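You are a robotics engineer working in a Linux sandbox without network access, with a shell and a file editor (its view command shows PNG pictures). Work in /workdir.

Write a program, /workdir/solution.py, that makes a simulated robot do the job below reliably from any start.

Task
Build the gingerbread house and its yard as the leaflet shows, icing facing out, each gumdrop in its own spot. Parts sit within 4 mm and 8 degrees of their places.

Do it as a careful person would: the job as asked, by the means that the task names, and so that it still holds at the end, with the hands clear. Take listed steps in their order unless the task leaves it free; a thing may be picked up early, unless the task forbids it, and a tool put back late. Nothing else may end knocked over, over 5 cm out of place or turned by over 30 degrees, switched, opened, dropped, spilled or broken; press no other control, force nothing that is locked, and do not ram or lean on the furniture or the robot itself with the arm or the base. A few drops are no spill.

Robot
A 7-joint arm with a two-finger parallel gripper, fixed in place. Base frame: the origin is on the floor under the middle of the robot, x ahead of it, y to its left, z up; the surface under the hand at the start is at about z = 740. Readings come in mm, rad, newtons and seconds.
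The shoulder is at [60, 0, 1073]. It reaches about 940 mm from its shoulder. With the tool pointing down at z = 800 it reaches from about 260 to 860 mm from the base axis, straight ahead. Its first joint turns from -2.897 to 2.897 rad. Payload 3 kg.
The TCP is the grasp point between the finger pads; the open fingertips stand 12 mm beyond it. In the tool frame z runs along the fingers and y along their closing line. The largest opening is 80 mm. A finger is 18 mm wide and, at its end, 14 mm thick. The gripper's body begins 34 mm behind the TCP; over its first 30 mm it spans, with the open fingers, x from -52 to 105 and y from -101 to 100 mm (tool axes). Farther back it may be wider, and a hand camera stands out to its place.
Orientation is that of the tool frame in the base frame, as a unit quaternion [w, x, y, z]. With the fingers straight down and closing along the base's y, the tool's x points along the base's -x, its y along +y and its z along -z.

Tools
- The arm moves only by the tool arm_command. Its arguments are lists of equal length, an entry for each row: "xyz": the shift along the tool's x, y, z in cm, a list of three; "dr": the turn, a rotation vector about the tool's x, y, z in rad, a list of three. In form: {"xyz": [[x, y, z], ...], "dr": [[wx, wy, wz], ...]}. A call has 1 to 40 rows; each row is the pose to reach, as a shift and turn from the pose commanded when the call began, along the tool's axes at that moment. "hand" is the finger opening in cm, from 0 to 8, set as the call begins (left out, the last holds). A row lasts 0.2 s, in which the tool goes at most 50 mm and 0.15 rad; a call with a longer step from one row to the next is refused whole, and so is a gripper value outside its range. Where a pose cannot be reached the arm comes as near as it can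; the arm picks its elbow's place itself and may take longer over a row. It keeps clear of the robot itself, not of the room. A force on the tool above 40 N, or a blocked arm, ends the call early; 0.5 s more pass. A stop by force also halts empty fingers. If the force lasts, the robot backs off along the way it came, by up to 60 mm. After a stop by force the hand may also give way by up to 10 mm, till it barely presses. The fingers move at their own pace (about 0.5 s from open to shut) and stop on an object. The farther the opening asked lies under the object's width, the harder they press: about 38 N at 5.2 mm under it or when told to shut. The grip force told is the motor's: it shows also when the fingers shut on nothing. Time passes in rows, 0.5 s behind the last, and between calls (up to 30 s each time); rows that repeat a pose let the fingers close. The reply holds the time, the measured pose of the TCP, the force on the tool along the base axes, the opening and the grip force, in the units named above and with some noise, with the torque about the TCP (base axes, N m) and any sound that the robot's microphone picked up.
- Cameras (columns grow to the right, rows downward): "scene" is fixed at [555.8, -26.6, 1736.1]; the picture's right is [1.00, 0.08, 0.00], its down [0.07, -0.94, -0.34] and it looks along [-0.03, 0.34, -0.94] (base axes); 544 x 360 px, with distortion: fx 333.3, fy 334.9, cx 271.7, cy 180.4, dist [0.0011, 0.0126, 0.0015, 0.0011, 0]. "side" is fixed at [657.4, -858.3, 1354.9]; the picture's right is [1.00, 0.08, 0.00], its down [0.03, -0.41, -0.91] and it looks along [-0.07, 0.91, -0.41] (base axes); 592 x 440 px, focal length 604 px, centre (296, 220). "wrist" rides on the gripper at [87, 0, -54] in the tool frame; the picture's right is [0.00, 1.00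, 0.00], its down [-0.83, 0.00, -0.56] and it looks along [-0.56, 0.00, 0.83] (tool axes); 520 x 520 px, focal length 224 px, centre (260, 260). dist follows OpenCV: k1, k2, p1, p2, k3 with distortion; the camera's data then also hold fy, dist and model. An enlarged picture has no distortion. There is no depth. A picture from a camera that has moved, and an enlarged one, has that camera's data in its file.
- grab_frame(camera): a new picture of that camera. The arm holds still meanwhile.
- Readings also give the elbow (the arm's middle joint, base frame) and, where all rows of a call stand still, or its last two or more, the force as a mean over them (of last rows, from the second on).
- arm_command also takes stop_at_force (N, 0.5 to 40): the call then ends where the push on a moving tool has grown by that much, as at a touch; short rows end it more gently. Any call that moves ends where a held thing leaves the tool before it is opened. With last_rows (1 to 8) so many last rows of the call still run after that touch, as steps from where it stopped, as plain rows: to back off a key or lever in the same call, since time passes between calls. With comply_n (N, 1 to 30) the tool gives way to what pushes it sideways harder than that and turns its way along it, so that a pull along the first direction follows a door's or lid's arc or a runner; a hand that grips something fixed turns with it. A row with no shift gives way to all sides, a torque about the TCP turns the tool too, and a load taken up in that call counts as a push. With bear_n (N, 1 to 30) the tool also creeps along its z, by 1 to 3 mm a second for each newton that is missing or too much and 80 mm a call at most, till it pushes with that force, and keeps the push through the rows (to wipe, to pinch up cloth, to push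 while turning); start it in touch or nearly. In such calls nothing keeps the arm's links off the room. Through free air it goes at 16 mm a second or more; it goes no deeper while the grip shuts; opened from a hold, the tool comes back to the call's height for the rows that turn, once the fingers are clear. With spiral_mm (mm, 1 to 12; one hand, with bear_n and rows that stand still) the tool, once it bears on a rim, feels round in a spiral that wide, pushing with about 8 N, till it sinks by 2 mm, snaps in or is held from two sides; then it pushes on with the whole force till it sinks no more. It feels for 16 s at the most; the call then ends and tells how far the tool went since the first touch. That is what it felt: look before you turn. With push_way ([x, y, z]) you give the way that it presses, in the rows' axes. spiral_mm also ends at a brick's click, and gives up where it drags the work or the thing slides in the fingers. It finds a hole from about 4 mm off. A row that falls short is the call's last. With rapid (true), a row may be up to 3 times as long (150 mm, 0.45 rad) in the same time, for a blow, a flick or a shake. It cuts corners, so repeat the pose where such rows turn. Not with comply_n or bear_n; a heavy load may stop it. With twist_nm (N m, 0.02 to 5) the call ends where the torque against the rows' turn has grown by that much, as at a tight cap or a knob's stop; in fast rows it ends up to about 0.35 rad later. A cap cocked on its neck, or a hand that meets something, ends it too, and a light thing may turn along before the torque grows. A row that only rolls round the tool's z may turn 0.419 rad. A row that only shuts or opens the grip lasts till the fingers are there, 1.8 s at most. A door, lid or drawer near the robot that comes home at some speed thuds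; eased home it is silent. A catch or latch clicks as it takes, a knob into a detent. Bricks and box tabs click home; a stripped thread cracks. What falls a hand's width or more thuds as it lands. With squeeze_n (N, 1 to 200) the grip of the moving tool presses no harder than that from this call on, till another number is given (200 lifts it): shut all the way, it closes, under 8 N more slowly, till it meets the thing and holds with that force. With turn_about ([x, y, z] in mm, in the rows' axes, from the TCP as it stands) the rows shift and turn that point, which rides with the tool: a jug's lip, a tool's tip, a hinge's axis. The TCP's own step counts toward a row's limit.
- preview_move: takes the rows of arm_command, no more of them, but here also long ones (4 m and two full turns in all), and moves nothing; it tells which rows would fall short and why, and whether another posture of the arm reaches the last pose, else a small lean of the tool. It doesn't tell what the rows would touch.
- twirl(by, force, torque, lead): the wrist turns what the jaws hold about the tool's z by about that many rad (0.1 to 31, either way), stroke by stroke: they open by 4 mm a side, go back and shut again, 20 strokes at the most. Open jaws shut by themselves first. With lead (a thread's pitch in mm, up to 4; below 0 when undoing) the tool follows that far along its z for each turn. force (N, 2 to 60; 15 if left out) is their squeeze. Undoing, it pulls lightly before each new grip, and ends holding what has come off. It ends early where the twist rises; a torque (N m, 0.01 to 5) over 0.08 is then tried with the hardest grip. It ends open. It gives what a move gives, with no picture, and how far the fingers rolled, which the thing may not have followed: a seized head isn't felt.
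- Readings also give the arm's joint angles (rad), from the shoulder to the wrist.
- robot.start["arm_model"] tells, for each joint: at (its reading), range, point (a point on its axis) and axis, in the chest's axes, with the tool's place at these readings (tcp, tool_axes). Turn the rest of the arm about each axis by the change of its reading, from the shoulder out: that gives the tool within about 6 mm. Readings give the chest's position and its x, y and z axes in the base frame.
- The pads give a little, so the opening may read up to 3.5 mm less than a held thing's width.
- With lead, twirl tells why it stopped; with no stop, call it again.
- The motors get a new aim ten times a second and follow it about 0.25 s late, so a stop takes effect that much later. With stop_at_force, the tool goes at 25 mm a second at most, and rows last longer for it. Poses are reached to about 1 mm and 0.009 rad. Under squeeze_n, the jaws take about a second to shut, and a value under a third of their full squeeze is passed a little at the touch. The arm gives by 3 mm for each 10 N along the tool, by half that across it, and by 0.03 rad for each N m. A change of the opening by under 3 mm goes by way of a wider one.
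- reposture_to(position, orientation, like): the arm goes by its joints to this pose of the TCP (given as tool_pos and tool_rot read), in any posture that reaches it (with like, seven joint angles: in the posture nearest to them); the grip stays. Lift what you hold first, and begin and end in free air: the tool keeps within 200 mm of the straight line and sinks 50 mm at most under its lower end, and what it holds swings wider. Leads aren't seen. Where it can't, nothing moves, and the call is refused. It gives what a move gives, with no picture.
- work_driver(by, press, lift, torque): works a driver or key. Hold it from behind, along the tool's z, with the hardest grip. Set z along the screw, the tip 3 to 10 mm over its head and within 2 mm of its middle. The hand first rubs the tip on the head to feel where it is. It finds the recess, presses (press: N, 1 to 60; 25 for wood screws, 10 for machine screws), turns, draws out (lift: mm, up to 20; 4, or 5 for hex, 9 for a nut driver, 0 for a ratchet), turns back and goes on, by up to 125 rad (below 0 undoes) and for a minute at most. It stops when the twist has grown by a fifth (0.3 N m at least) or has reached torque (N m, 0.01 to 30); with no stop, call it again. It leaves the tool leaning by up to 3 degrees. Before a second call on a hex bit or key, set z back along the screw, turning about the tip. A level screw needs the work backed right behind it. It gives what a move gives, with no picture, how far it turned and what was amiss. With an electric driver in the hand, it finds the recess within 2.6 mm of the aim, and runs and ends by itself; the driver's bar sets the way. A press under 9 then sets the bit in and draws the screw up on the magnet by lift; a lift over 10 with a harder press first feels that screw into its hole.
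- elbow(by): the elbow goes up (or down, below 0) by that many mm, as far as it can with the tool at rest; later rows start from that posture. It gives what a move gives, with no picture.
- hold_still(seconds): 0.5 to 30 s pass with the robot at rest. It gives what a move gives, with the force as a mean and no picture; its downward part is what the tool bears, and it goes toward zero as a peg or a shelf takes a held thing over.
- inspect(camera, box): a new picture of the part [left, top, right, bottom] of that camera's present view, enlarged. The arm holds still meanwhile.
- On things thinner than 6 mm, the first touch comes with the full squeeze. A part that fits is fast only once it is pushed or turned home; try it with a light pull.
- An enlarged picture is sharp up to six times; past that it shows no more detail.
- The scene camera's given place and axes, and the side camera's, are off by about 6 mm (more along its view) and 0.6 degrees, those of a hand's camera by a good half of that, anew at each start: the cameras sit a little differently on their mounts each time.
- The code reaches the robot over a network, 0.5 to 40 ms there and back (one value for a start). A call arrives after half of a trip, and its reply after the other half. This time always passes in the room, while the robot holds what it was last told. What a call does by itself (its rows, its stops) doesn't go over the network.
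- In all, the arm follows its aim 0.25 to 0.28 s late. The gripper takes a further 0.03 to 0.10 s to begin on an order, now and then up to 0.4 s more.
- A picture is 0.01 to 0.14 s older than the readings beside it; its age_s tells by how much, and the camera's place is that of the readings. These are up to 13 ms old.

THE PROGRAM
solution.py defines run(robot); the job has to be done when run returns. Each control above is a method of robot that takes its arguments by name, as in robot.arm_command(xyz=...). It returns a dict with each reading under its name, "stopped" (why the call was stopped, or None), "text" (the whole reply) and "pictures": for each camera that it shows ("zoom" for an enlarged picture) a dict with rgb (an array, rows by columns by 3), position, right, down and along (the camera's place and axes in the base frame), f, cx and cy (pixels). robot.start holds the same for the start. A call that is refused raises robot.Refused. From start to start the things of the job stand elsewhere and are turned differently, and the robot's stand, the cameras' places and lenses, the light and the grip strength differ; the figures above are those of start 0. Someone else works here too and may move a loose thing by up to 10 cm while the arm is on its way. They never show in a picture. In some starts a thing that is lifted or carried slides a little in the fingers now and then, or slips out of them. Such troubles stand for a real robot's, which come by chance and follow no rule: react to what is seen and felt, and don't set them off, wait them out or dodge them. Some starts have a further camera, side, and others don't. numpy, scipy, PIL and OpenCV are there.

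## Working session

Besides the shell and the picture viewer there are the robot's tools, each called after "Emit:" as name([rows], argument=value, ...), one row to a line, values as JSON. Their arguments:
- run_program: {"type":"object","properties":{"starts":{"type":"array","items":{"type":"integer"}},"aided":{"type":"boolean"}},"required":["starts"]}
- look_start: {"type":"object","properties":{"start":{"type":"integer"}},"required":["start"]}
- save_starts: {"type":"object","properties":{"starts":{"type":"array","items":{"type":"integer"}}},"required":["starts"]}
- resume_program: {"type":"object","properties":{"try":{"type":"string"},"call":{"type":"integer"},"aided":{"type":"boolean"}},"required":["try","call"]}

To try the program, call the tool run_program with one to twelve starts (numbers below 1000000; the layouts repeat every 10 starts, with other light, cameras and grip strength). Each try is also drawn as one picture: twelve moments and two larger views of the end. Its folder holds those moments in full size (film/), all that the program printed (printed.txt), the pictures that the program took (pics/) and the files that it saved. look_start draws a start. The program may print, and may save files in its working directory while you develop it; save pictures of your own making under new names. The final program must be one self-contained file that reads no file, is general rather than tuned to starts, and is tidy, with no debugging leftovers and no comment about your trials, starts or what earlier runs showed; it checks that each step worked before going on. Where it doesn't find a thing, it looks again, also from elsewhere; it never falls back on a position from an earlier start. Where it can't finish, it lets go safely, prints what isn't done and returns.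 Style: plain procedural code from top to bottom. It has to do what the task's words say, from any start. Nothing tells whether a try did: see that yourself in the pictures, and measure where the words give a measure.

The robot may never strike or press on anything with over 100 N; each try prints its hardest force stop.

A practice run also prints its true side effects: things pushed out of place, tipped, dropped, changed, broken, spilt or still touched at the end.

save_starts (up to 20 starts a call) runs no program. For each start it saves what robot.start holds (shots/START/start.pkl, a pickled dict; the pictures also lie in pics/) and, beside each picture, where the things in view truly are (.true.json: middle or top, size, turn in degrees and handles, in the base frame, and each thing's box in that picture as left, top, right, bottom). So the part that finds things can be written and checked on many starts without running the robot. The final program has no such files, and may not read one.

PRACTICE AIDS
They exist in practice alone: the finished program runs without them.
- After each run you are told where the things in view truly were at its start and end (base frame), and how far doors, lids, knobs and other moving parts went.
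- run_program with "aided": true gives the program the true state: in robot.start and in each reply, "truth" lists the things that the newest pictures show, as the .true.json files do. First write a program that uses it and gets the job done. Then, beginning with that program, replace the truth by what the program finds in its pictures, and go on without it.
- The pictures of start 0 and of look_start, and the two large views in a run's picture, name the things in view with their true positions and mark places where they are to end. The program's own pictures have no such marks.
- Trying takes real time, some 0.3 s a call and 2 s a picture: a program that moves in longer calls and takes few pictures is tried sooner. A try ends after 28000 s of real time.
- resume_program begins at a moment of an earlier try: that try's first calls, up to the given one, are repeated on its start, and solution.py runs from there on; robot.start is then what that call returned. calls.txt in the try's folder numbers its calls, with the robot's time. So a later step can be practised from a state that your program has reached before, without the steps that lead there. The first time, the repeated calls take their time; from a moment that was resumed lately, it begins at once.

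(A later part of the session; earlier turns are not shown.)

Emit:
run_program(starts=[110,111,112,113,114,115,116,117,118,119])

```text
start 110: the program ran to its end; ended at 1116 s after 615 calls; force stops 0; side effects: none; picture: runs/043_start110/film.png
truly, at the start (base frame, mm): snow board middle [526.0, 258.0, 748.0], turned -45.0 degrees; side wall cookie middle [306.0, 403.0, 778.0], turned -42.0 degrees; gable cookie middle [429.0, 540.0, 803.0], turned -42.0 degrees; roof cookie middle [367.0, 471.0, 786.0], turned -42.0 degrees; fence cookie middle [731.0, 181.0, 766.0], turned -50.0 degrees; peppermint stick middle [809.0, 181.0, 776.0], turned -50.0 degrees; side wall cookie middle [337.0, 437.0, 778.0], turned -42.0 degrees; gable cookie middle [460.0, 574.0, 803.0], turned -42.0 degrees; roof cookie middle [398.0, 505.0, 786.0], turned -42.0 degrees; fence cookie middle [788.0, 112.0, 766.0], turned -50.0 degrees; peppermint stick middle [841.0, 143.0, 776.0], turned -50.0 degrees; door cookie middle [774.0, 224.0, 773.0], turned -50.0 degrees; forked tree cookie middle [823.0, 258.0, 783.0], turned -50.0 degrees; pointed tree cookie middle [881.0, 189.0, 790.0], turned -50.0 degrees; candy chimney middle [651.0, -42.0, 760.0], turned 79.0 degrees; red gumdrop middle [550.0, 46.0, 751.0], turned 13.0 degrees
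truly, at the end (base frame, mm): snow board middle [526.0, 258.0, 748.0], turned -45.0 degrees; side wall cookie middle [499.0, 336.0, 778.0], turned -135.0 degrees; gable cookie middle [498.0, 272.0, 803.0], turned -45.0 degrees; roof cookie middle [552.0, 282.0, 833.0], turned 45.0 degrees; fence cookie middle [405.0, 258.0, 766.0], turned -45.0 degrees; peppermint stick middle [450.0, 268.0, 776.0], turned -15.0 degrees; side wall cookie middle [561.0, 272.0, 778.0], turned 45.0 degrees; gable cookie middle [562.0, 336.0, 803.0], turned 135.0 degrees; roof cookie middle [508.0, 328.0, 833.0], turned -135.0 degrees; fence cookie middle [483.0, 179.0, 766.0], turned -45.0 degrees; peppermint stick middle [494.0, 224.0, 776.0], turned 15.0 degrees; door cookie middle [491.0, 265.0, 773.0], turned -45.0 degrees; forked tree cookie middle [588.0, 196.0, 783.0], turned -45.0 degrees; pointed tree cookie middle [588.0, 197.0, 800.0], turned 45.0 degrees; candy chimney middle [529.0, 304.0, 877.0], turned -45.0 degrees; red gumdrop middle [409.0, 309.0, 761.0], turned 44.0 degrees
The house and its yard are built.

start 111: the program ran to its end; ended at 775 s after 508 calls; force stops 0; side effects: none; picture: runs/043_start111/film.png
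truly, at the start (base frame, mm): snow board middle [258.0, 452.0, 748.0], turned 101.0 degrees; side wall cookie middle [-13.0, 429.0, 778.0], turned -11.0 degrees; gable cookie middle [23.0, 609.0, 803.0], turned -11.0 degrees; roof cookie middle [5.0, 519.0, 786.0], turned -11.0 degrees; fence cookie middle [459.0, 470.0, 766.0], turned 3.0 degrees; peppermint stick middle [506.0, 532.0, 776.0], turned 3.0 degrees; side wall cookie middle [-4.0, 474.0, 778.0], turned -11.0 degrees; gable cookie middle [32.0, 654.0, 803.0], turned -11.0 degrees; roof cookie middle [14.0, 564.0, 786.0], turned -11.0 degrees; fence cookie middle [549.0, 475.0, 766.0], turned 3.0 degrees; peppermint stick middle [556.0, 535.0, 776.0], turned 3.0 degrees; door cookie middle [451.0, 529.0, 773.0], turned 3.0 degrees; forked tree cookie middle [453.0, 589.0, 783.0], turned 3.0 degrees; pointed tree cookie middle [543.0, 594.0, 790.0], turned 3.0 degrees; candy chimney middle [458.0, 658.0, 760.0], turned -47.0 degrees; red gumdrop middle [679.0, 479.0, 751.0], turned -51.0 degrees
truly, at the end (base frame, mm): snow board middle [258.0, 452.0, 748.0], turned 101.0 degrees; side wall cookie middle [237.0, 372.0, 778.0], turned 11.0 degrees; gable cookie middle [273.0, 424.0, 803.0], turned 101.0 degrees; roof cookie middle [223.0, 447.0, 833.0], turned -169.0 degrees; fence cookie middle [358.0, 384.0, 766.0], turned 101.0 degrees; peppermint stick middle [315.0, 401.0, 776.0], turned 41.0 degrees; side wall cookie middle [221.0, 460.0, 778.0], turned -169.0 degrees; gable cookie middle [185.0, 408.0, 803.0], turned -79.0 degrees; roof cookie middle [234.0, 385.0, 833.0], turned 11.0 degrees; fence cookie middle [338.0, 493.0, 766.0], turned 101.0 degrees; peppermint stick middle [304.0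, 462.0, 776.0], turned 71.0 degrees; door cookie middle [283.0, 426.0, 773.0], turned 101.0 degrees; forked tree cookie middle [242.0, 539.0, 783.0], turned 101.0 degrees; pointed tree cookie middle [242.0, 539.0, 800.0], turned -169.0 degrees; candy chimney middle [228.0, 416.0, 877.0], turned 101.0 degrees; red gumdrop middle [327.0, 345.0, 761.0], turned 111.0 degrees
The house and its yard are built.

start 112: the program ran to its end; ended at 820 s after 524 calls; force stops 0; side effects: none; picture: runs/043_start112/film.png
truly, at the start (base frame, mm): snow board middle [589.0, 262.0, 748.0], turned -115.0 degrees; side wall cookie middle [375.0, 403.0, 778.0], turned -43.0 degrees; gable cookie middle [502.0, 537.0, 803.0], turned -43.0 degrees; roof cookie middle [438.0, 470.0, 786.0], turned -43.0 degrees; fence cookie middle [765.0, 100.0, 766.0], turned -34.0 degrees; peppermint stick middle [840.0, 122.0, 776.0], turned -34.0 degrees; side wall cookie middle [407.0, 437.0, 778.0], turned -43.0 degrees; gable cookie middle [533.0, 570.0, 803.0], turned -43.0 degrees; roof cookie middle [470.0, 503.0, 786.0], turned -43.0 degrees; fence cookie middle [840.0, 50.0, 766.0], turned -34.0 degrees; peppermint stick middle [881.0, 94.0, 776.0], turned -34.0 degrees; door cookie middle [794.0, 153.0, 773.0], turned -34.0 degrees; forked tree cookie middle [831.0, 200.0, 783.0], turned -34.0 degrees; pointed tree cookie middle [906.0, 150.0, 790.0], turned -34.0 degrees; candy chimney middle [657.0, -55.0, 760.0], turned 157.0 degrees; red gumdrop middle [647.0, 28.0, 751.0], turned 79.0 degrees
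truly, at the end (base frame, mm): snow board middle [589.0, 262.0, 748.0], turned -115.0 degrees; side wall cookie middle [653.0, 315.0, 778.0], turned 154.0 degrees; gable cookie middle [592.0, 293.0, 803.0], turned -115.0 degrees; roof cookie middle [619.0, 245.0, 833.0], turned -25.0 degrees; fence cookie middle [547.0, 375.0, 766.0], turned -115.0 degrees; peppermint stick middle [572.0, 337.0, 776.0], turned -25.0 degrees; side wall cookie middle [614.0, 234.0, 778.0], turned -25.0 degrees; gable cookie middle [674.0, 255.0, 803.0], turned 65.0 degrees; roof cookie middle [647.0, 303.0, 833.0], turned 155.0 degrees; fence cookie middle [501.0, 276.0, 766.0], turned -115.0 degrees; peppermint stick middle [545.0, 281.0, 776.0], turned -54.0 degrees; door cookie middle [583.0, 298.0, 773.0], turned -115.0 degrees; forked tree cookie middle [552.0, 183.0, 783.0], turned -115.0 degrees; pointed tree cookie middle [552.0, 183.0, 800.0], turned -25.0 degrees; candy chimney middle [633.0, 274.0, 877.0], turned -115.0 degrees; red gumdrop middle [595.0, 390.0, 761.0], turned 114.0 degrees
The house and its yard are built.

start 113: the program ran to its end; ended at 905 s after 595 calls; force stops 0; side effects: none; picture: runs/043_start113/film.png
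truly, at the start (base frame, mm): snow board middle [535.0, 147.0, 748.0], turned -42.0 degrees; side wall cookie middle [274.0, 279.0, 778.0], turned -38.0 degrees; gable cookie middle [387.0, 424.0, 803.0], turned -38.0 degrees; roof cookie middle [330.0, 351.0, 786.0], turned -38.0 degrees; fence cookie middle [668.0, -9.0, 766.0], turned -44.0 degrees; peppermint stick middle [746.0, -2.0, 776.0], turned -44.0 degrees; side wall cookie middle [302.0, 315.0, 778.0], turned -38.0 degrees; gable cookie middle [415.0, 460.0, 803.0], turned -38.0 degrees; roof cookie middle [359.0, 387.0, 786.0], turned -38.0 degrees; fence cookie middle [732.0, -72.0, 766.0], turned -44.0 degrees; peppermint stick middle [781.0, -37.0, 776.0], turned -44.0 degrees; door cookie middle [707.0, 37.0, 773.0], turned -44.0 degrees; forked tree cookie middle [752.0, 76.0, 783.0], turned -44.0 degrees; pointed tree cookie middle [816.0, 13.0, 790.0], turned -44.0 degrees; candy chimney middle [865.0, -129.0, 760.0], turned -169.0 degrees; red gumdrop middle [522.0, -42.0, 751.0], turned -143.0 degrees
truly, at the end (base frame, mm): snow board middle [536.0, 147.0, 748.0], turned -42.0 degrees; side wall cookie middle [504.0, 223.0, 778.0], turned -132.0 degrees; gable cookie middle [506.0, 160.0, 803.0], turned -43.0 degrees; roof cookie middle [561.0, 172.0, 833.0], turned 47.0 degrees; fence cookie middle [415.0, 141.0, 766.0], turned -42.0 degrees; peppermint stick middle [459.0, 153.0, 776.0], turned 18.0 degrees; side wall cookie middle [569.0, 163.0, 778.0], turned 48.0 degrees; gable cookie middle [568.0, 227.0, 803.0], turned 138.0 degrees; roof cookie middle [513.0, 215.0, 833.0], turned -133.0 degrees; fence cookie middle [496.0, 68.0, 766.0], turned -42.0 degrees; peppermint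 stick middle [505.0, 112.0, 776.0], turned 17.0 degrees; door cookie middle [500.0, 153.0, 773.0], turned -42.0 degrees; forked tree cookie middle [601.0, 88.0, 783.0], turned -42.0 degrees; pointed tree cookie middle [601.0, 87.0, 800.0], turned 47.0 degrees; candy chimney middle [537.0, 194.0, 877.0], turned -43.0 degrees; red gumdrop middle [415.0, 191.0, 761.0], turned -96.0 degrees
The house and its yard are built.

start 114: the program ran to its end; ended at 884 s after 531 calls; force stops 0; side effects: none; picture: runs/043_start114/film.png
truly, at the start (base frame, mm): snow board middle [503.0, 248.0, 748.0], turned 61.0 degrees; side wall cookie middle [182.0, 315.0, 778.0], turned -47.0 degrees; gable cookie middle [316.0, 441.0, 803.0], turned -47.0 degrees; roof cookie middle [249.0, 378.0, 786.0], turned -47.0 degrees; fence cookie middle [549.0, -1.0, 766.0], turned -54.0 degrees; peppermint stick middle [627.0, -5.0, 776.0], turned -54.0 degrees; side wall cookie middle [216.0, 346.0, 778.0], turned -47.0 degrees; gable cookie middle [350.0, 472.0, 803.0], turned -47.0 degrees; roof cookie middle [283.0, 409.0, 786.0], turned -47.0 degrees; fence cookie middle [602.0, -73.0, 766.0], turned -54.0 degrees; peppermint stick middle [656.0, -45.0, 776.0], turned -54.0 degrees; door cookie middle [594.0, 39.0, 773.0], turned -54.0 degrees; forked tree cookie middle [645.0, 71.0, 783.0], turned -54.0 degrees; pointed tree cookie middle [699.0, -2.0, 790.0], turned -54.0 degrees; candy chimney middle [515.0, -103.0, 760.0], turned 130.0 degrees; red gumdrop middle [796.0, -215.0, 751.0], turned 31.0 degrees
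truly, at the end (base frame, mm): snow board middle [503.0, 248.0, 748.0], turned 61.0 degrees; side wall cookie middle [437.0, 200.0, 778.0], turned -28.0 degrees; gable cookie middle [498.0, 217.0, 803.0], turned 62.0 degrees; roof cookie middle [474.0, 266.0, 833.0], turned 152.0 degrees; fence cookie middle [538.0, 133.0, 766.0], turned 61.0 degrees; peppermint stick middle [515.0, 172.0, 776.0], turned -29.0 degrees; side wall cookie middle [479.0, 278.0, 778.0], turned 152.0 degrees; gable cookie middle [418.0, 260.0, 803.0], turned -118.0 degrees; roof cookie middle [442.0, 211.0, 833.0], turned -28.0 degrees; fence cookie middle [591.0, 229.0, 766.0], turned 62.0 degrees; peppermint stick middle [545.0, 226.0, 776.0], turned -29.0 degrees; door cookie middle [507.0, 212.0, 773.0], turned 62.0 degrees; forked tree cookie middle [546.0, 325.0, 783.0], turned 61.0 degrees; pointed tree cookie middle [546.0, 325.0, 800.0], turned -28.0 degrees; candy chimney middle [459.0, 238.0, 877.0], turned -118.0 degrees; red gumdrop middle [489.0, 122.0, 761.0], turned 153.0 degrees
The house and its yard are built.

start 115: the program ran to its end; ended at 850 s after 573 calls; force stops 0; side effects: none; picture: runs/043_start115/film.png
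truly, at the start (base frame, mm): snow board middle [506.0, 257.0, 748.0], turned -46.0 degrees; side wall cookie middle [253.0, 366.0, 778.0], turned -46.0 degrees; gable cookie middle [385.0, 495.0, 803.0], turned -46.0 degrees; roof cookie middle [319.0, 431.0, 786.0], turned -46.0 degrees; fence cookie middle [654.0, 86.0, 766.0], turned -48.0 degrees; peppermint stick middle [732.0, 89.0, 776.0], turned -48.0 degrees; side wall cookie middle [286.0, 399.0, 778.0], turned -46.0 degrees; gable cookie middle [418.0, 527.0, 803.0], turned -46.0 degrees; roof cookie middle [352.0, 463.0, 786.0], turned -46.0 degrees; fence cookie middle [714.0, 19.0, 766.0], turned -48.0 degrees; peppermint stick middle [766.0, 52.0, 776.0], turned -48.0 degrees; door cookie middle [695.0, 130.0, 773.0], turned -48.0 degrees; forked tree cookie middle [743.0, 166.0, 783.0], turned -48.0 degrees; pointed tree cookie middle [804.0, 99.0, 790.0], turned -48.0 degrees; candy chimney middle [601.0, -118.0, 760.0], turned -150.0 degrees; red gumdrop middle [300.0, 207.0, 751.0], turned 5.0 degrees
truly, at the end (base frame, mm): snow board middle [506.0, 257.0, 748.0], turned -46.0 degrees; side wall cookie middle [480.0, 335.0, 778.0], turned -137.0 degrees; gable cookie middle [478.0, 272.0, 803.0], turned -47.0 degrees; roof cookie middle [533.0, 280.0, 833.0], turned 43.0 degrees; fence cookie middle [385.0, 260.0, 766.0], turned -46.0 degrees; peppermint stick middle [430.0, 268.0, 776.0], turned 14.0 degrees; side wall cookie middle [541.0, 270.0, 778.0], turned 43.0 degrees; gable cookie middle [544.0, 334.0, 803.0], turned 133.0 degrees; roof cookie middle [489.0, 326.0, 833.0], turned -137.0 degrees; fence cookie middle [460.0, 180.0, 766.0], turned -46.0 degrees; peppermint stick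 middle [473.0, 224.0, 776.0], turned 14.0 degrees; door cookie middle [470.0, 265.0, 773.0], turned -46.0 degrees; forked tree cookie middle [566.0, 193.0, 783.0], turned -47.0 degrees; pointed tree cookie middle [567.0, 193.0, 800.0], turned 43.0 degrees; candy chimney middle [511.0, 303.0, 877.0], turned -47.0 degrees; red gumdrop middle [390.0, 310.0, 761.0], turned 109.0 degrees
The house and its yard are built.

start 116: the program ran to its end; ended at 899 s after 623 calls; force stops 0; side effects: none; picture: runs/043_start116/film.png
truly, at the start (base frame, mm): snow board middle [487.0, 212.0, 748.0], turned -136.0 degrees; side wall cookie middle [295.0, 354.0, 778.0], turned -52.0 degrees; gable cookie middle [440.0, 468.0, 803.0], turned -52.0 degrees; roof cookie middle [368.0, 411.0, 786.0], turned -52.0 degrees; fence cookie middle [620.0, 22.0, 766.0], turned -75.0 degrees; peppermint stick middle [691.0, -11.0, 776.0], turned -75.0 degrees; side wall cookie middle [331.0, 383.0, 778.0], turned -52.0 degrees; gable cookie middle [476.0, 496.0, 803.0], turned -52.0 degrees; roof cookie middle [404.0, 439.0, 786.0], turned -52.0 degrees; fence cookie middle [643.0, -65.0, 766.0], turned -75.0 degrees; peppermint stick middle [704.0, -59.0, 776.0], turned -75.0 degrees; door cookie middle [677.0, 42.0, 773.0], turned -75.0 degrees; forked tree cookie middle [736.0, 53.0, 783.0], turned -75.0 degrees; pointed tree cookie middle [759.0, -34.0, 790.0], turned -75.0 degrees; candy chimney middle [481.0, 15.0, 760.0], turned -149.0 degrees; red gumdrop middle [888.0, 5.0, 751.0], turned 40.0 degrees
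truly, at the end (base frame, mm): snow board middle [487.0, 212.0, 748.0], turned -136.0 degrees; side wall cookie middle [564.0, 239.0, 778.0], turned 134.0 degrees; gable cookie middle [501.0, 240.0, 803.0], turned -136.0 degrees; roof cookie middle [510.0, 185.0, 833.0], turned -46.0 degrees; fence cookie middle [488.0, 333.0, 766.0], turned -136.0 degrees; peppermint stick middle [498.0, 288.0, 776.0], turned -46.0 degrees; side wall cookie middle [500.0, 177.0, 778.0], turned -46.0 degrees; gable cookie middle [564.0, 175.0, 803.0], turned 44.0 degrees; roof cookie middle [555.0, 230.0, 833.0], turned 134.0 degrees; fence cookie middle [409.0, 257.0, 766.0], turned -136.0 degrees; peppermint stick middle [454.0, 245.0, 776.0], turned -46.0 degrees; door cookie middle [494.0, 247.0, 773.0], turned -136.0 degrees; forked tree cookie middle [424.0, 151.0, 783.0], turned -136.0 degrees; pointed tree cookie middle [424.0, 151.0, 800.0], turned -46.0 degrees; candy chimney middle [533.0, 207.0, 877.0], turned -136.0 degrees; red gumdrop middle [537.0, 329.0, 761.0], turned -7.0 degrees
The house and its yard are built.

start 117: the program ran to its end; ended at 744 s after 480 calls; force stops 0; side effects: none; picture: runs/043_start117/film.png
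truly, at the start (base frame, mm): snow board middle [243.0, 562.0, 748.0], turned 2.0 degrees; side wall cookie middle [-24.0, 403.0, 778.0], turned -5.0 degrees; gable cookie middle [-8.0, 587.0, 803.0], turned -5.0 degrees; roof cookie middle [-16.0, 495.0, 786.0], turned -5.0 degrees; fence cookie middle [499.0, 501.0, 766.0], turned 7.0 degrees; peppermint stick middle [541.0, 567.0, 776.0], turned 7.0 degrees; side wall cookie middle [-20.0, 449.0, 778.0], turned -5.0 degrees; gable cookie middle [-4.0, 633.0, 803.0], turned -5.0 degrees; roof cookie middle [-12.0, 541.0, 786.0], turned -5.0 degrees; fence cookie middle [588.0, 512.0, 766.0], turned 7.0 degrees; peppermint stick middle [590.0, 573.0, 776.0], turned 7.0 degrees; door cookie middle [486.0, 560.0, 773.0], turned 7.0 degrees; forked tree cookie middle [484.0, 620.0, 783.0], turned 7.0 degrees; pointed tree cookie middle [573.0, 631.0, 790.0], turned 7.0 degrees; candy chimney middle [323.0, 394.0, 760.0], turned 89.0 degrees; red gumdrop middle [568.0, 431.0, 751.0], turned -87.0 degrees
truly, at the end (base frame, mm): snow board middle [243.0, 562.0, 748.0], turned 2.0 degrees; side wall cookie middle [168.0, 594.0, 778.0], turned -88.0 degrees; gable cookie middle [214.0, 551.0, 803.0], turned 2.0 degrees; roof cookie middle [244.0, 598.0, 833.0], turned 92.0 degrees; fence cookie middle [162.0, 473.0, 766.0], turned 2.0 degrees; peppermint stick middle [185.0, 512.0, 776.0], turned 62.0 degrees; side wall cookie middle [256.0, 597.0, 778.0], turned 92.0 degrees; gable cookie middle [211.0, 641.0, 803.0], turned -178.0 degrees; roof cookie middle [180.0, 595.0, 833.0], turned -88.0 degrees; fence cookie middle [271.0, 477.0, 766.0], turned 2.0 degrees; peppermint stick middle [246.0, 515.0, 776.0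], turned 62.0 degrees; door cookie middle [214.0, 540.0, 773.0], turned 2.0 degrees; forked tree cookie middle [332.0, 565.0, 783.0], turned 2.0 degrees; pointed tree cookie middle [332.0, 565.0, 800.0], turned 92.0 degrees; candy chimney middle [212.0, 596.0, 877.0], turned -178.0 degrees; red gumdrop middle [127.0, 510.0, 761.0], turned -115.0 degrees
The house and its yard are built.

start 118: the program ran to its end; ended at 798 s after 518 calls; force stops 0; side effects: none; picture: runs/043_start118/film.png
truly, at the start (base frame, mm): snow board middle [357.0, 573.0, 748.0], turned 93.0 degrees; side wall cookie middle [134.0, 334.0, 778.0], turned 3.0 degrees; gable cookie middle [125.0, 518.0, 803.0], turned 3.0 degrees; roof cookie middle [130.0, 426.0, 786.0], turned 3.0 degrees; fence cookie middle [544.0, 375.0, 766.0], turned -2.0 degrees; peppermint stick middle [596.0, 433.0, 776.0], turned -2.0 degrees; side wall cookie middle [132.0, 380.0, 778.0], turned 3.0 degrees; gable cookie middle [123.0, 564.0, 803.0], turned 3.0 degrees; roof cookie middle [127.0, 472.0, 786.0], turned 3.0 degrees; fence cookie middle [634.0, 372.0, 766.0], turned -2.0 degrees; peppermint stick middle [646.0, 431.0, 776.0], turned -2.0 degrees; door cookie middle [541.0, 435.0, 773.0], turned -2.0 degrees; forked tree cookie middle [549.0, 495.0, 783.0], turned -2.0 degrees; pointed tree cookie middle [639.0, 491.0, 790.0], turned -2.0 degrees; candy chimney middle [727.0, 392.0, 760.0], turned 27.0 degrees; red gumdrop middle [559.0, 578.0, 751.0], turned -12.0 degrees
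truly, at the end (base frame, mm): snow board middle [358.0, 573.0, 748.0], turned 93.0 degrees; side wall cookie middle [327.0, 497.0, 778.0], turned 3.0 degrees; gable cookie middle [370.0, 543.0, 803.0], turned 93.0 degrees; roof cookie middle [324.0, 573.0, 833.0], turned -177.0 degrees; fence cookie middle [448.0, 492.0, 766.0], turned 93.0 degrees; peppermint stick middle [408.0, 514.0, 776.0], turned 33.0 degrees; side wall cookie middle [322.0, 586.0, 778.0], turned -177.0 degrees; gable cookie middle [279.0, 539.0, 803.0], turned -87.0 degrees; roof cookie middle [325.0, 509.0, 833.0], turned 3.0 degrees; fence cookie middle [442.0, 602.0, 766.0], turned 93.0 degrees; peppermint stick middle [405.0, 577.0, 776.0], turned 63.0 degrees; door cookie middle [380.0, 544.0, 773.0], turned 92.0 degrees; forked tree cookie middle [354.0, 660.0, 783.0], turned 93.0 degrees; pointed tree cookie middle [354.0, 660.0, 800.0], turned -177.0 degrees; candy chimney middle [324.0, 541.0, 877.0], turned 93.0 degrees; red gumdrop middle [412.0, 457.0, 761.0], turned -159.0 degrees
The house and its yard are built.

start 119: the program ran to its end; ended at 779 s after 524 calls; force stops 0; side effects: none; picture: runs/043_start119/film.png
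truly, at the start (base frame, mm): snow board middle [528.0, 238.0, 748.0], turned 146.0 degrees; side wall cookie middle [301.0, 389.0, 778.0], turned -45.0 degrees; gable cookie middle [432.0, 518.0, 803.0], turned -45.0 degrees; roof cookie middle [367.0, 454.0, 786.0], turned -45.0 degrees; fence cookie middle [764.0, 62.0, 766.0], turned -21.0 degrees; peppermint stick middle [833.0, 100.0, 776.0], turned -21.0 degrees; side wall cookie middle [334.0, 421.0, 778.0], turned -45.0 degrees; gable cookie middle [465.0, 551.0, 803.0], turned -45.0 degrees; roof cookie middle [399.0, 486.0, 786.0], turned -45.0 degrees; fence cookie middle [848.0, 30.0, 766.0], turned -21.0 degrees; peppermint stick middle [879.0, 82.0, 776.0], turned -21.0 degrees; door cookie middle [781.0, 120.0, 773.0], turned -21.0 degrees; forked tree cookie middle [808.0, 174.0, 783.0], turned -21.0 degrees; pointed tree cookie middle [892.0, 142.0, 790.0], turned -21.0 degrees; candy chimney middle [647.0, -58.0, 760.0], turned 39.0 degrees; red gumdrop middle [610.0, 13.0, 751.0], turned 51.0 degrees
truly, at the end (base frame, mm): snow board middle [528.0, 238.0, 748.0], turned 146.0 degrees; side wall cookie middle [570.0, 168.0, 778.0], turned 57.0 degrees; gable cookie middle [558.0, 230.0, 803.0], turned 146.0 degrees; roof cookie middle [507.0, 211.0, 833.0], turned -123.0 degrees; fence cookie middle [646.0, 262.0, 766.0], turned -34.0 degrees; peppermint stick middle [604.0, 244.0, 776.0], turned -93.0 degrees; side wall cookie middle [496.0, 217.0, 778.0], turned -124.0 degrees; gable cookie middle [508.0, 155.0, 803.0], turned -34.0 degrees; roof cookie middle [559.0, 174.0, 833.0], turned 57.0 degrees; fence cookie middle [555.0, 324.0, 766.0], turned 146.0 degrees; peppermint stick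 middle [552.0, 278.0, 776.0], turned -123.0 degrees; door cookie middle [564.0, 239.0, 773.0], turned 147.0 degrees; forked tree cookie middle [454.0, 287.0, 783.0], turned -33.0 degrees; pointed tree cookie middle [455.0, 287.0, 800.0], turned -123.0 degrees; candy chimney middle [534.0, 193.0, 877.0], turned 147.0 degrees; red gumdrop middle [652.0, 214.0, 761.0], turned 78.0 degrees
The house and its yard are built.
```

```bash
cd /workdir; cat ck.py | head -60; python ck.py 043 2>&1 | tail -30; cat sm.py | head -40; ls runs/043_start110 runs/043_start110/film; head -5 runs/043_start110/calls.txt | cut -c1-250
```

```text
# ck.py RUN : end state against the plan, from the truth in the last states (aided runs)
exec(open('/workdir/dev/off.py').read())
for d in sorted(glob.glob(f'/workdir/runs/{int(sys.argv[1]):03d}_*'),key=lambda d:int(d.split('start')[1])):
    S=pickle.load(open(d+'/states.pkl','rb'));T=[t for s in S[-5:] for t in s['truth'] or []];b=[t for t in T if t['name'].startswith('snow')]
    if not b: print(d,'no truth');continue
    B=frame(*b[-1]['centre'][:2],756,yaw=b[-1]['yaw']);o=[];w=0
    for nm,(k,_,_,at) in PARTS.items():
        if k=='gumdrop' and nm!='red gumdrop': continue
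        sh=SHAPES[k];mid=moved(B@at,(sh.points.min(0)+sh.points.max(0))/2);L=[t for t in T if t['name'].startswith(TN[k])]
        if not L: o.append(nm+' unseen');continue
        t=min(L,key=lambda t:norm(t['centre']-mid));e=norm(t['centre']-mid);y=(t['yaw']-np.degrees(np.arctan2((B@at)[1,0],(B@at)[0,0]))+180)%360-180
        if k in SAME: y=0 if SHAPES[k].turned else (y+90)%180-90
        if e>3 or abs(y)>5: o.append(f'{nm} {e:.0f}mm {y:.0f}deg')
        w=max(w,e)
    print(d.split('start')[1],'worst',round(w,1),o[:4])
Traceback (most recent call last):
  File "/workdir/ck.py", line 4, in <module>
    S=pickle.load(open(d+'/states.pkl','rb'));T=[t for s in S[-5:] for t in s['truth'] or []];b=[t for t in T if t['name'].startswith('snow')]
                  ~~~~^^^^^^^^^^^^^^^^^^^^^^
FileNotFoundError: [Errno 2] No such file or directory: '/workdir/runs/043_start110/states.pkl'
# per part: calls, looks, retries
import sys,glob,re
for d in sorted(glob.glob(f'/workdir/runs/{int(sys.argv[1]):03d}_*')):
    o=[];L=open(d+'/log.txt').read().split('\n');P=[(i,l) for i,l in enumerate(L) if '>pick' in l]+[(len(L)-2,L[-2])]
    for (i,l),(j,m) in zip(P,P[1:]):
        seg='\n'.join(L[i:j]);a,b=int(l.split()[0]),int(m.split()[0]);n=seg.count('INHAND');v=seg[seg.find('>verify'):].count('PIC')
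        f=(f' looks{n}' if n>3 else '')+(f' ver{v}' if v>1 and 'right fence' not in l else '')+(' seek' if '>seek' in seg else '')+(' trvF' if '<travel False' in seg else '')+(' FELL' if '>find_stray' in seg else '')
        if f or b-a>40: o.append(f"{l.split('>pick ')[1][:12]} {a}-{b}{f}")
    print(d.split('start')[1],f'survey {P[0][1].split()[0]}',' | '.join(o))
runs/043_start110:
calls.txt
film
film.png
pics
printed.txt
solution.py

runs/043_start110/film:
00_0s.png
01_41s.png
02_83s.png
03_131s.png
04_188s.png
05_264s.png
06_337s.png
07_469s.png
08_657s.png
09_835s.png
10_979s.png
11_1116s.png
1 0.0 s inspect
2 2.9 s arm_command
3 2.9 s inspect
4 6.4 s arm_command
5 7.4 s arm_command
```

View /workdir/runs/043_start110/film.png

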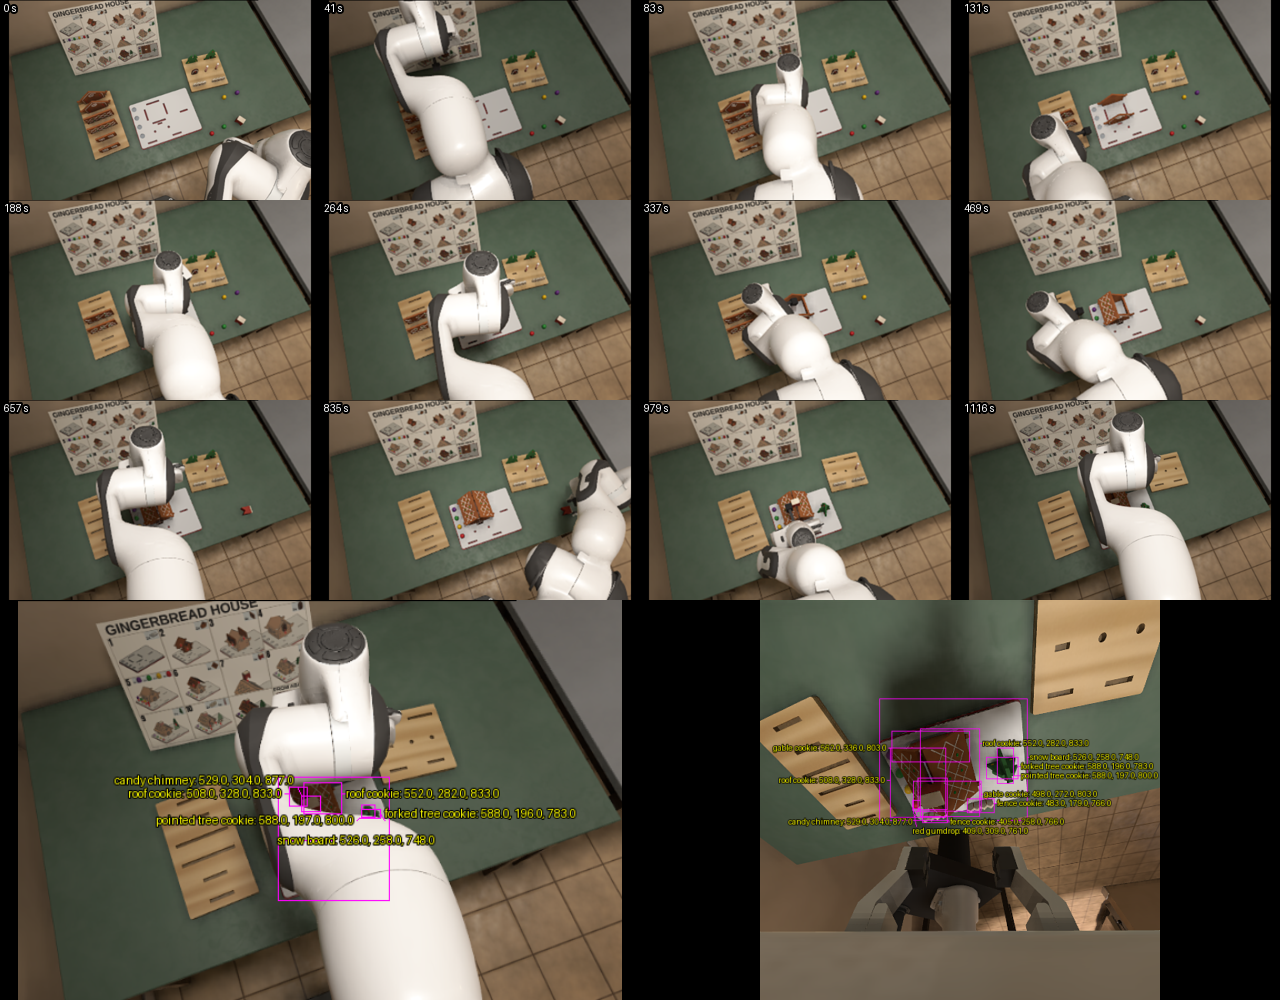

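```bash
cd /workdir && cat runs/043_start110/printed.txt | cut -c1-200; cat pv.py; ls runs/043_start110/pics | head -8; for s in 110 111 112 113 114 115 116 117 118 119; do echo -n "$s: "; python - <<E
L=[l.split() for l in open('runs/043_start$s/calls.txt')]
big=[(int(b[0]),round(float(b[1])-float(a[1]))) for a,b in zip(L,L[1:]) if float(b[1])-float(a[1])>14]
print(len(L),'calls',sum(l[3]=='inspect' for l in L),'pictures; long pauses',big)
E
done; grep -v "arm_command$\|inspect$\|preview_move$" runs/043_start11*/calls.txt | head -30
```

```text
The house and its yard are built.
# pv.py RUN.START cols scale call... : raw pictures of a clean run by call number
exec(open('/workdir/dev/off.py').read())
d=rundir(sys.argv[1]);calls=[int(l.split()[0]) for l in open(d+'/calls.txt') if l.split()[-1]=='inspect']
F=sorted(glob.glob(d+'/pics/*_zoom.png'),key=lambda f:int(f.split('/')[-1].split('_')[0]));ims=[]
for a in sys.argv[4:]:
    i=int(np.argmin(abs(np.array(calls)-int(a))));im=(255*(cv2.imread(F[i])[...,::-1]/255)**.7).astype(np.uint8).copy()
    cv2.putText(im,str(calls[i]),(3,20),0,.7,(255,0,255),2);ims.append(im)
sheet(ims,int(sys.argv[2]),s=float(sys.argv[3]))
000_scene.json
000_scene.png
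000_side.json
000_side.png
000_wrist.json
000_wrist.png
001_zoom.json
001_zoom.png
110: 615 calls 187 pictures; long pauses [(344, 22), (352, 21), (360, 20), (368, 20), (376, 23), (387, 22), (396, 22), (404, 22), (414, 20)]
111: 508 calls 151 pictures; long pauses []
112: 524 calls 158 pictures; long pauses [(334, 22)]
113: 595 calls 177 pictures; long pauses [(560, 16)]
114: 531 calls 164 pictures; long pauses [(65, 18), (396, 25)]
115: 573 calls 158 pictures; long pauses []
116: 623 calls 182 pictures; long pauses [(343, 21)]
117: 480 calls 148 pictures; long pauses []
118: 518 calls 149 pictures; long pauses [(178, 25)]
119: 524 calls 150 pictures; long pauses []
runs/043_start110/calls.txt:20 28.0 s reposture_to
runs/043_start110/calls.txt:180 264.3 s reposture_to
runs/043_start110/calls.txt:384 691.2 s reposture_to
runs/043_start110/calls.txt:407 786.2 s reposture_to
runs/043_start110/calls.txt:507 952.9 s reposture_to
runs/043_start110/calls.txt:609 1105.3 s reposture_to
runs/043_start111/calls.txt:20 26.7 s reposture_to
runs/043_start111/calls.txt:24 35.2 s reposture_to
runs/043_start111/calls.txt:155 224.8 s reposture_to
runs/043_start111/calls.txt:322 483.9 s reposture_to
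runs/043_start113/calls.txt:20 27.5 s reposture_to
runs/043_start113/calls.txt:24 35.7 s reposture_to
runs/043_start113/calls.txt:122 180.0 s reposture_to
runs/043_start113/calls.txt:150 224.1 s reposture_to
runs/043_start113/calls.txt:172 261.2 s reposture_to
runs/043_start113/calls.txt:380 563.1 s reposture_to
runs/043_start113/calls.txt:466 688.4 s reposture_to
runs/043_start113/calls.txt:496 732.9 s reposture_to
runs/043_start114/calls.txt:22 31.9 s reposture_to
runs/043_start114/calls.txt:138 224.2 s reposture_to
runs/043_start114/calls.txt:177 287.3 s reposture_to
runs/043_start114/calls.txt:199 323.1 s reposture_to
runs/043_start114/calls.txt:500 828.8 s reposture_to
runs/043_start115/calls.txt:22 27.6 s reposture_to
runs/043_start115/calls.txt:150 221.3 s reposture_to
runs/043_start115/calls.txt:191 279.6 s reposture_to
runs/043_start115/calls.txt:290 442.4 s reposture_to
runs/043_start115/calls.txt:414 618.6 s reposture_to
runs/043_start115/calls.txt:463 697.2 s reposture_to
runs/043_start115/calls.txt:567 838.8 s reposture_to
```

```bash
cd /workdir && grep inspect runs/043_start110/calls.txt | awk '$1>315 && $1<480{printf "%s ",$1}'; C=$(grep inspect runs/043_start110/calls.txt | awk '$1>318 && $1<440{printf "%s ",$1}'); python pv.py 43.110 9 0.3 $C
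```

```text
316 323 326 333 337 339 341 343 345 347 349 351 353 355 357 359 361 363 365 367 369 371 373 375 378 380 382 386 389 391 393 395 397 399 401 403 405 409 411 413 415 417 419 421 431 433 434 436 437 445 448 454 456 457 459 460 473 476 
```

View /workdir/v/m.png

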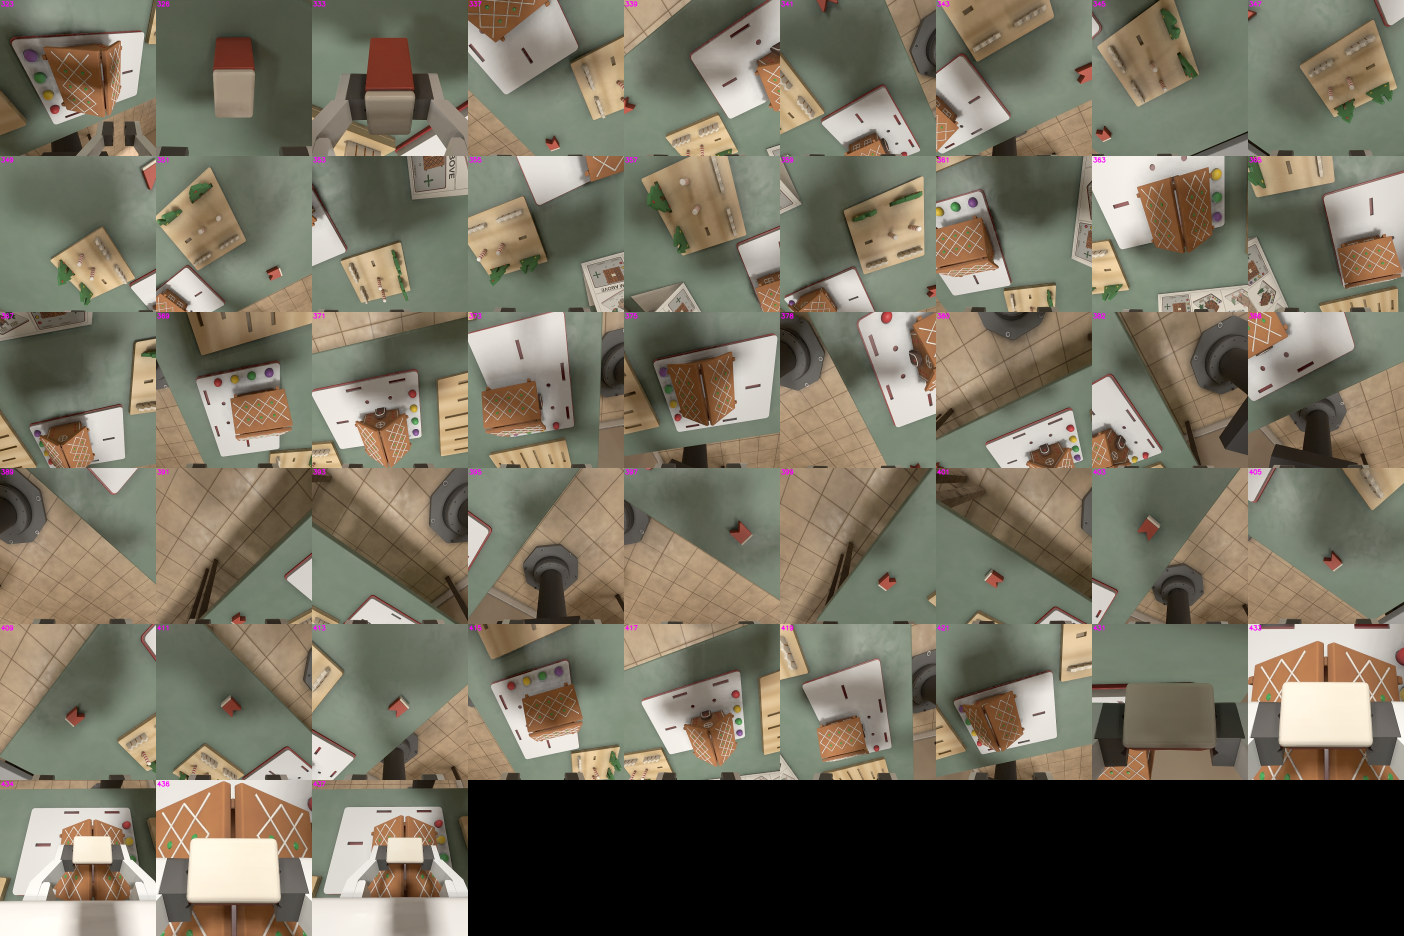

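```bash
cd /workdir && cat > /tmp/ev.py <<'E'
import glob,cv2,numpy as np,sys
rows=[]
for a in sys.argv[1:]:
    s,c=map(int,a.split(':'))
    d=f'/workdir/runs/043_start{s}';calls=[int(l.split()[0]) for l in open(d+'/calls.txt') if l.split()[-1]=='inspect']
    F=sorted(glob.glob(d+'/pics/*_zoom.png'),key=lambda f:int(f.split('/')[-1].split('_')[0]))
    i=int(np.searchsorted(calls,c));r=[]
    for k in range(i-7,i+2):
        im=(255*(cv2.resize(cv2.imread(F[k]),(190,190),interpolation=cv2.INTER_AREA)/255)**.7).astype(np.uint8).copy()
        cv2.putText(im,f'{s}:{calls[k]}',(3,14),0,.5,(255,0,255),1);r.append(im)
    rows.append(np.hstack(r))
cv2.imwrite('/workdir/v/m.png',np.vstack(rows))
E
python /tmp/ev.py 112:334 113:560 114:65 114:396 116:343 118:178
```

```text
(no output)
```

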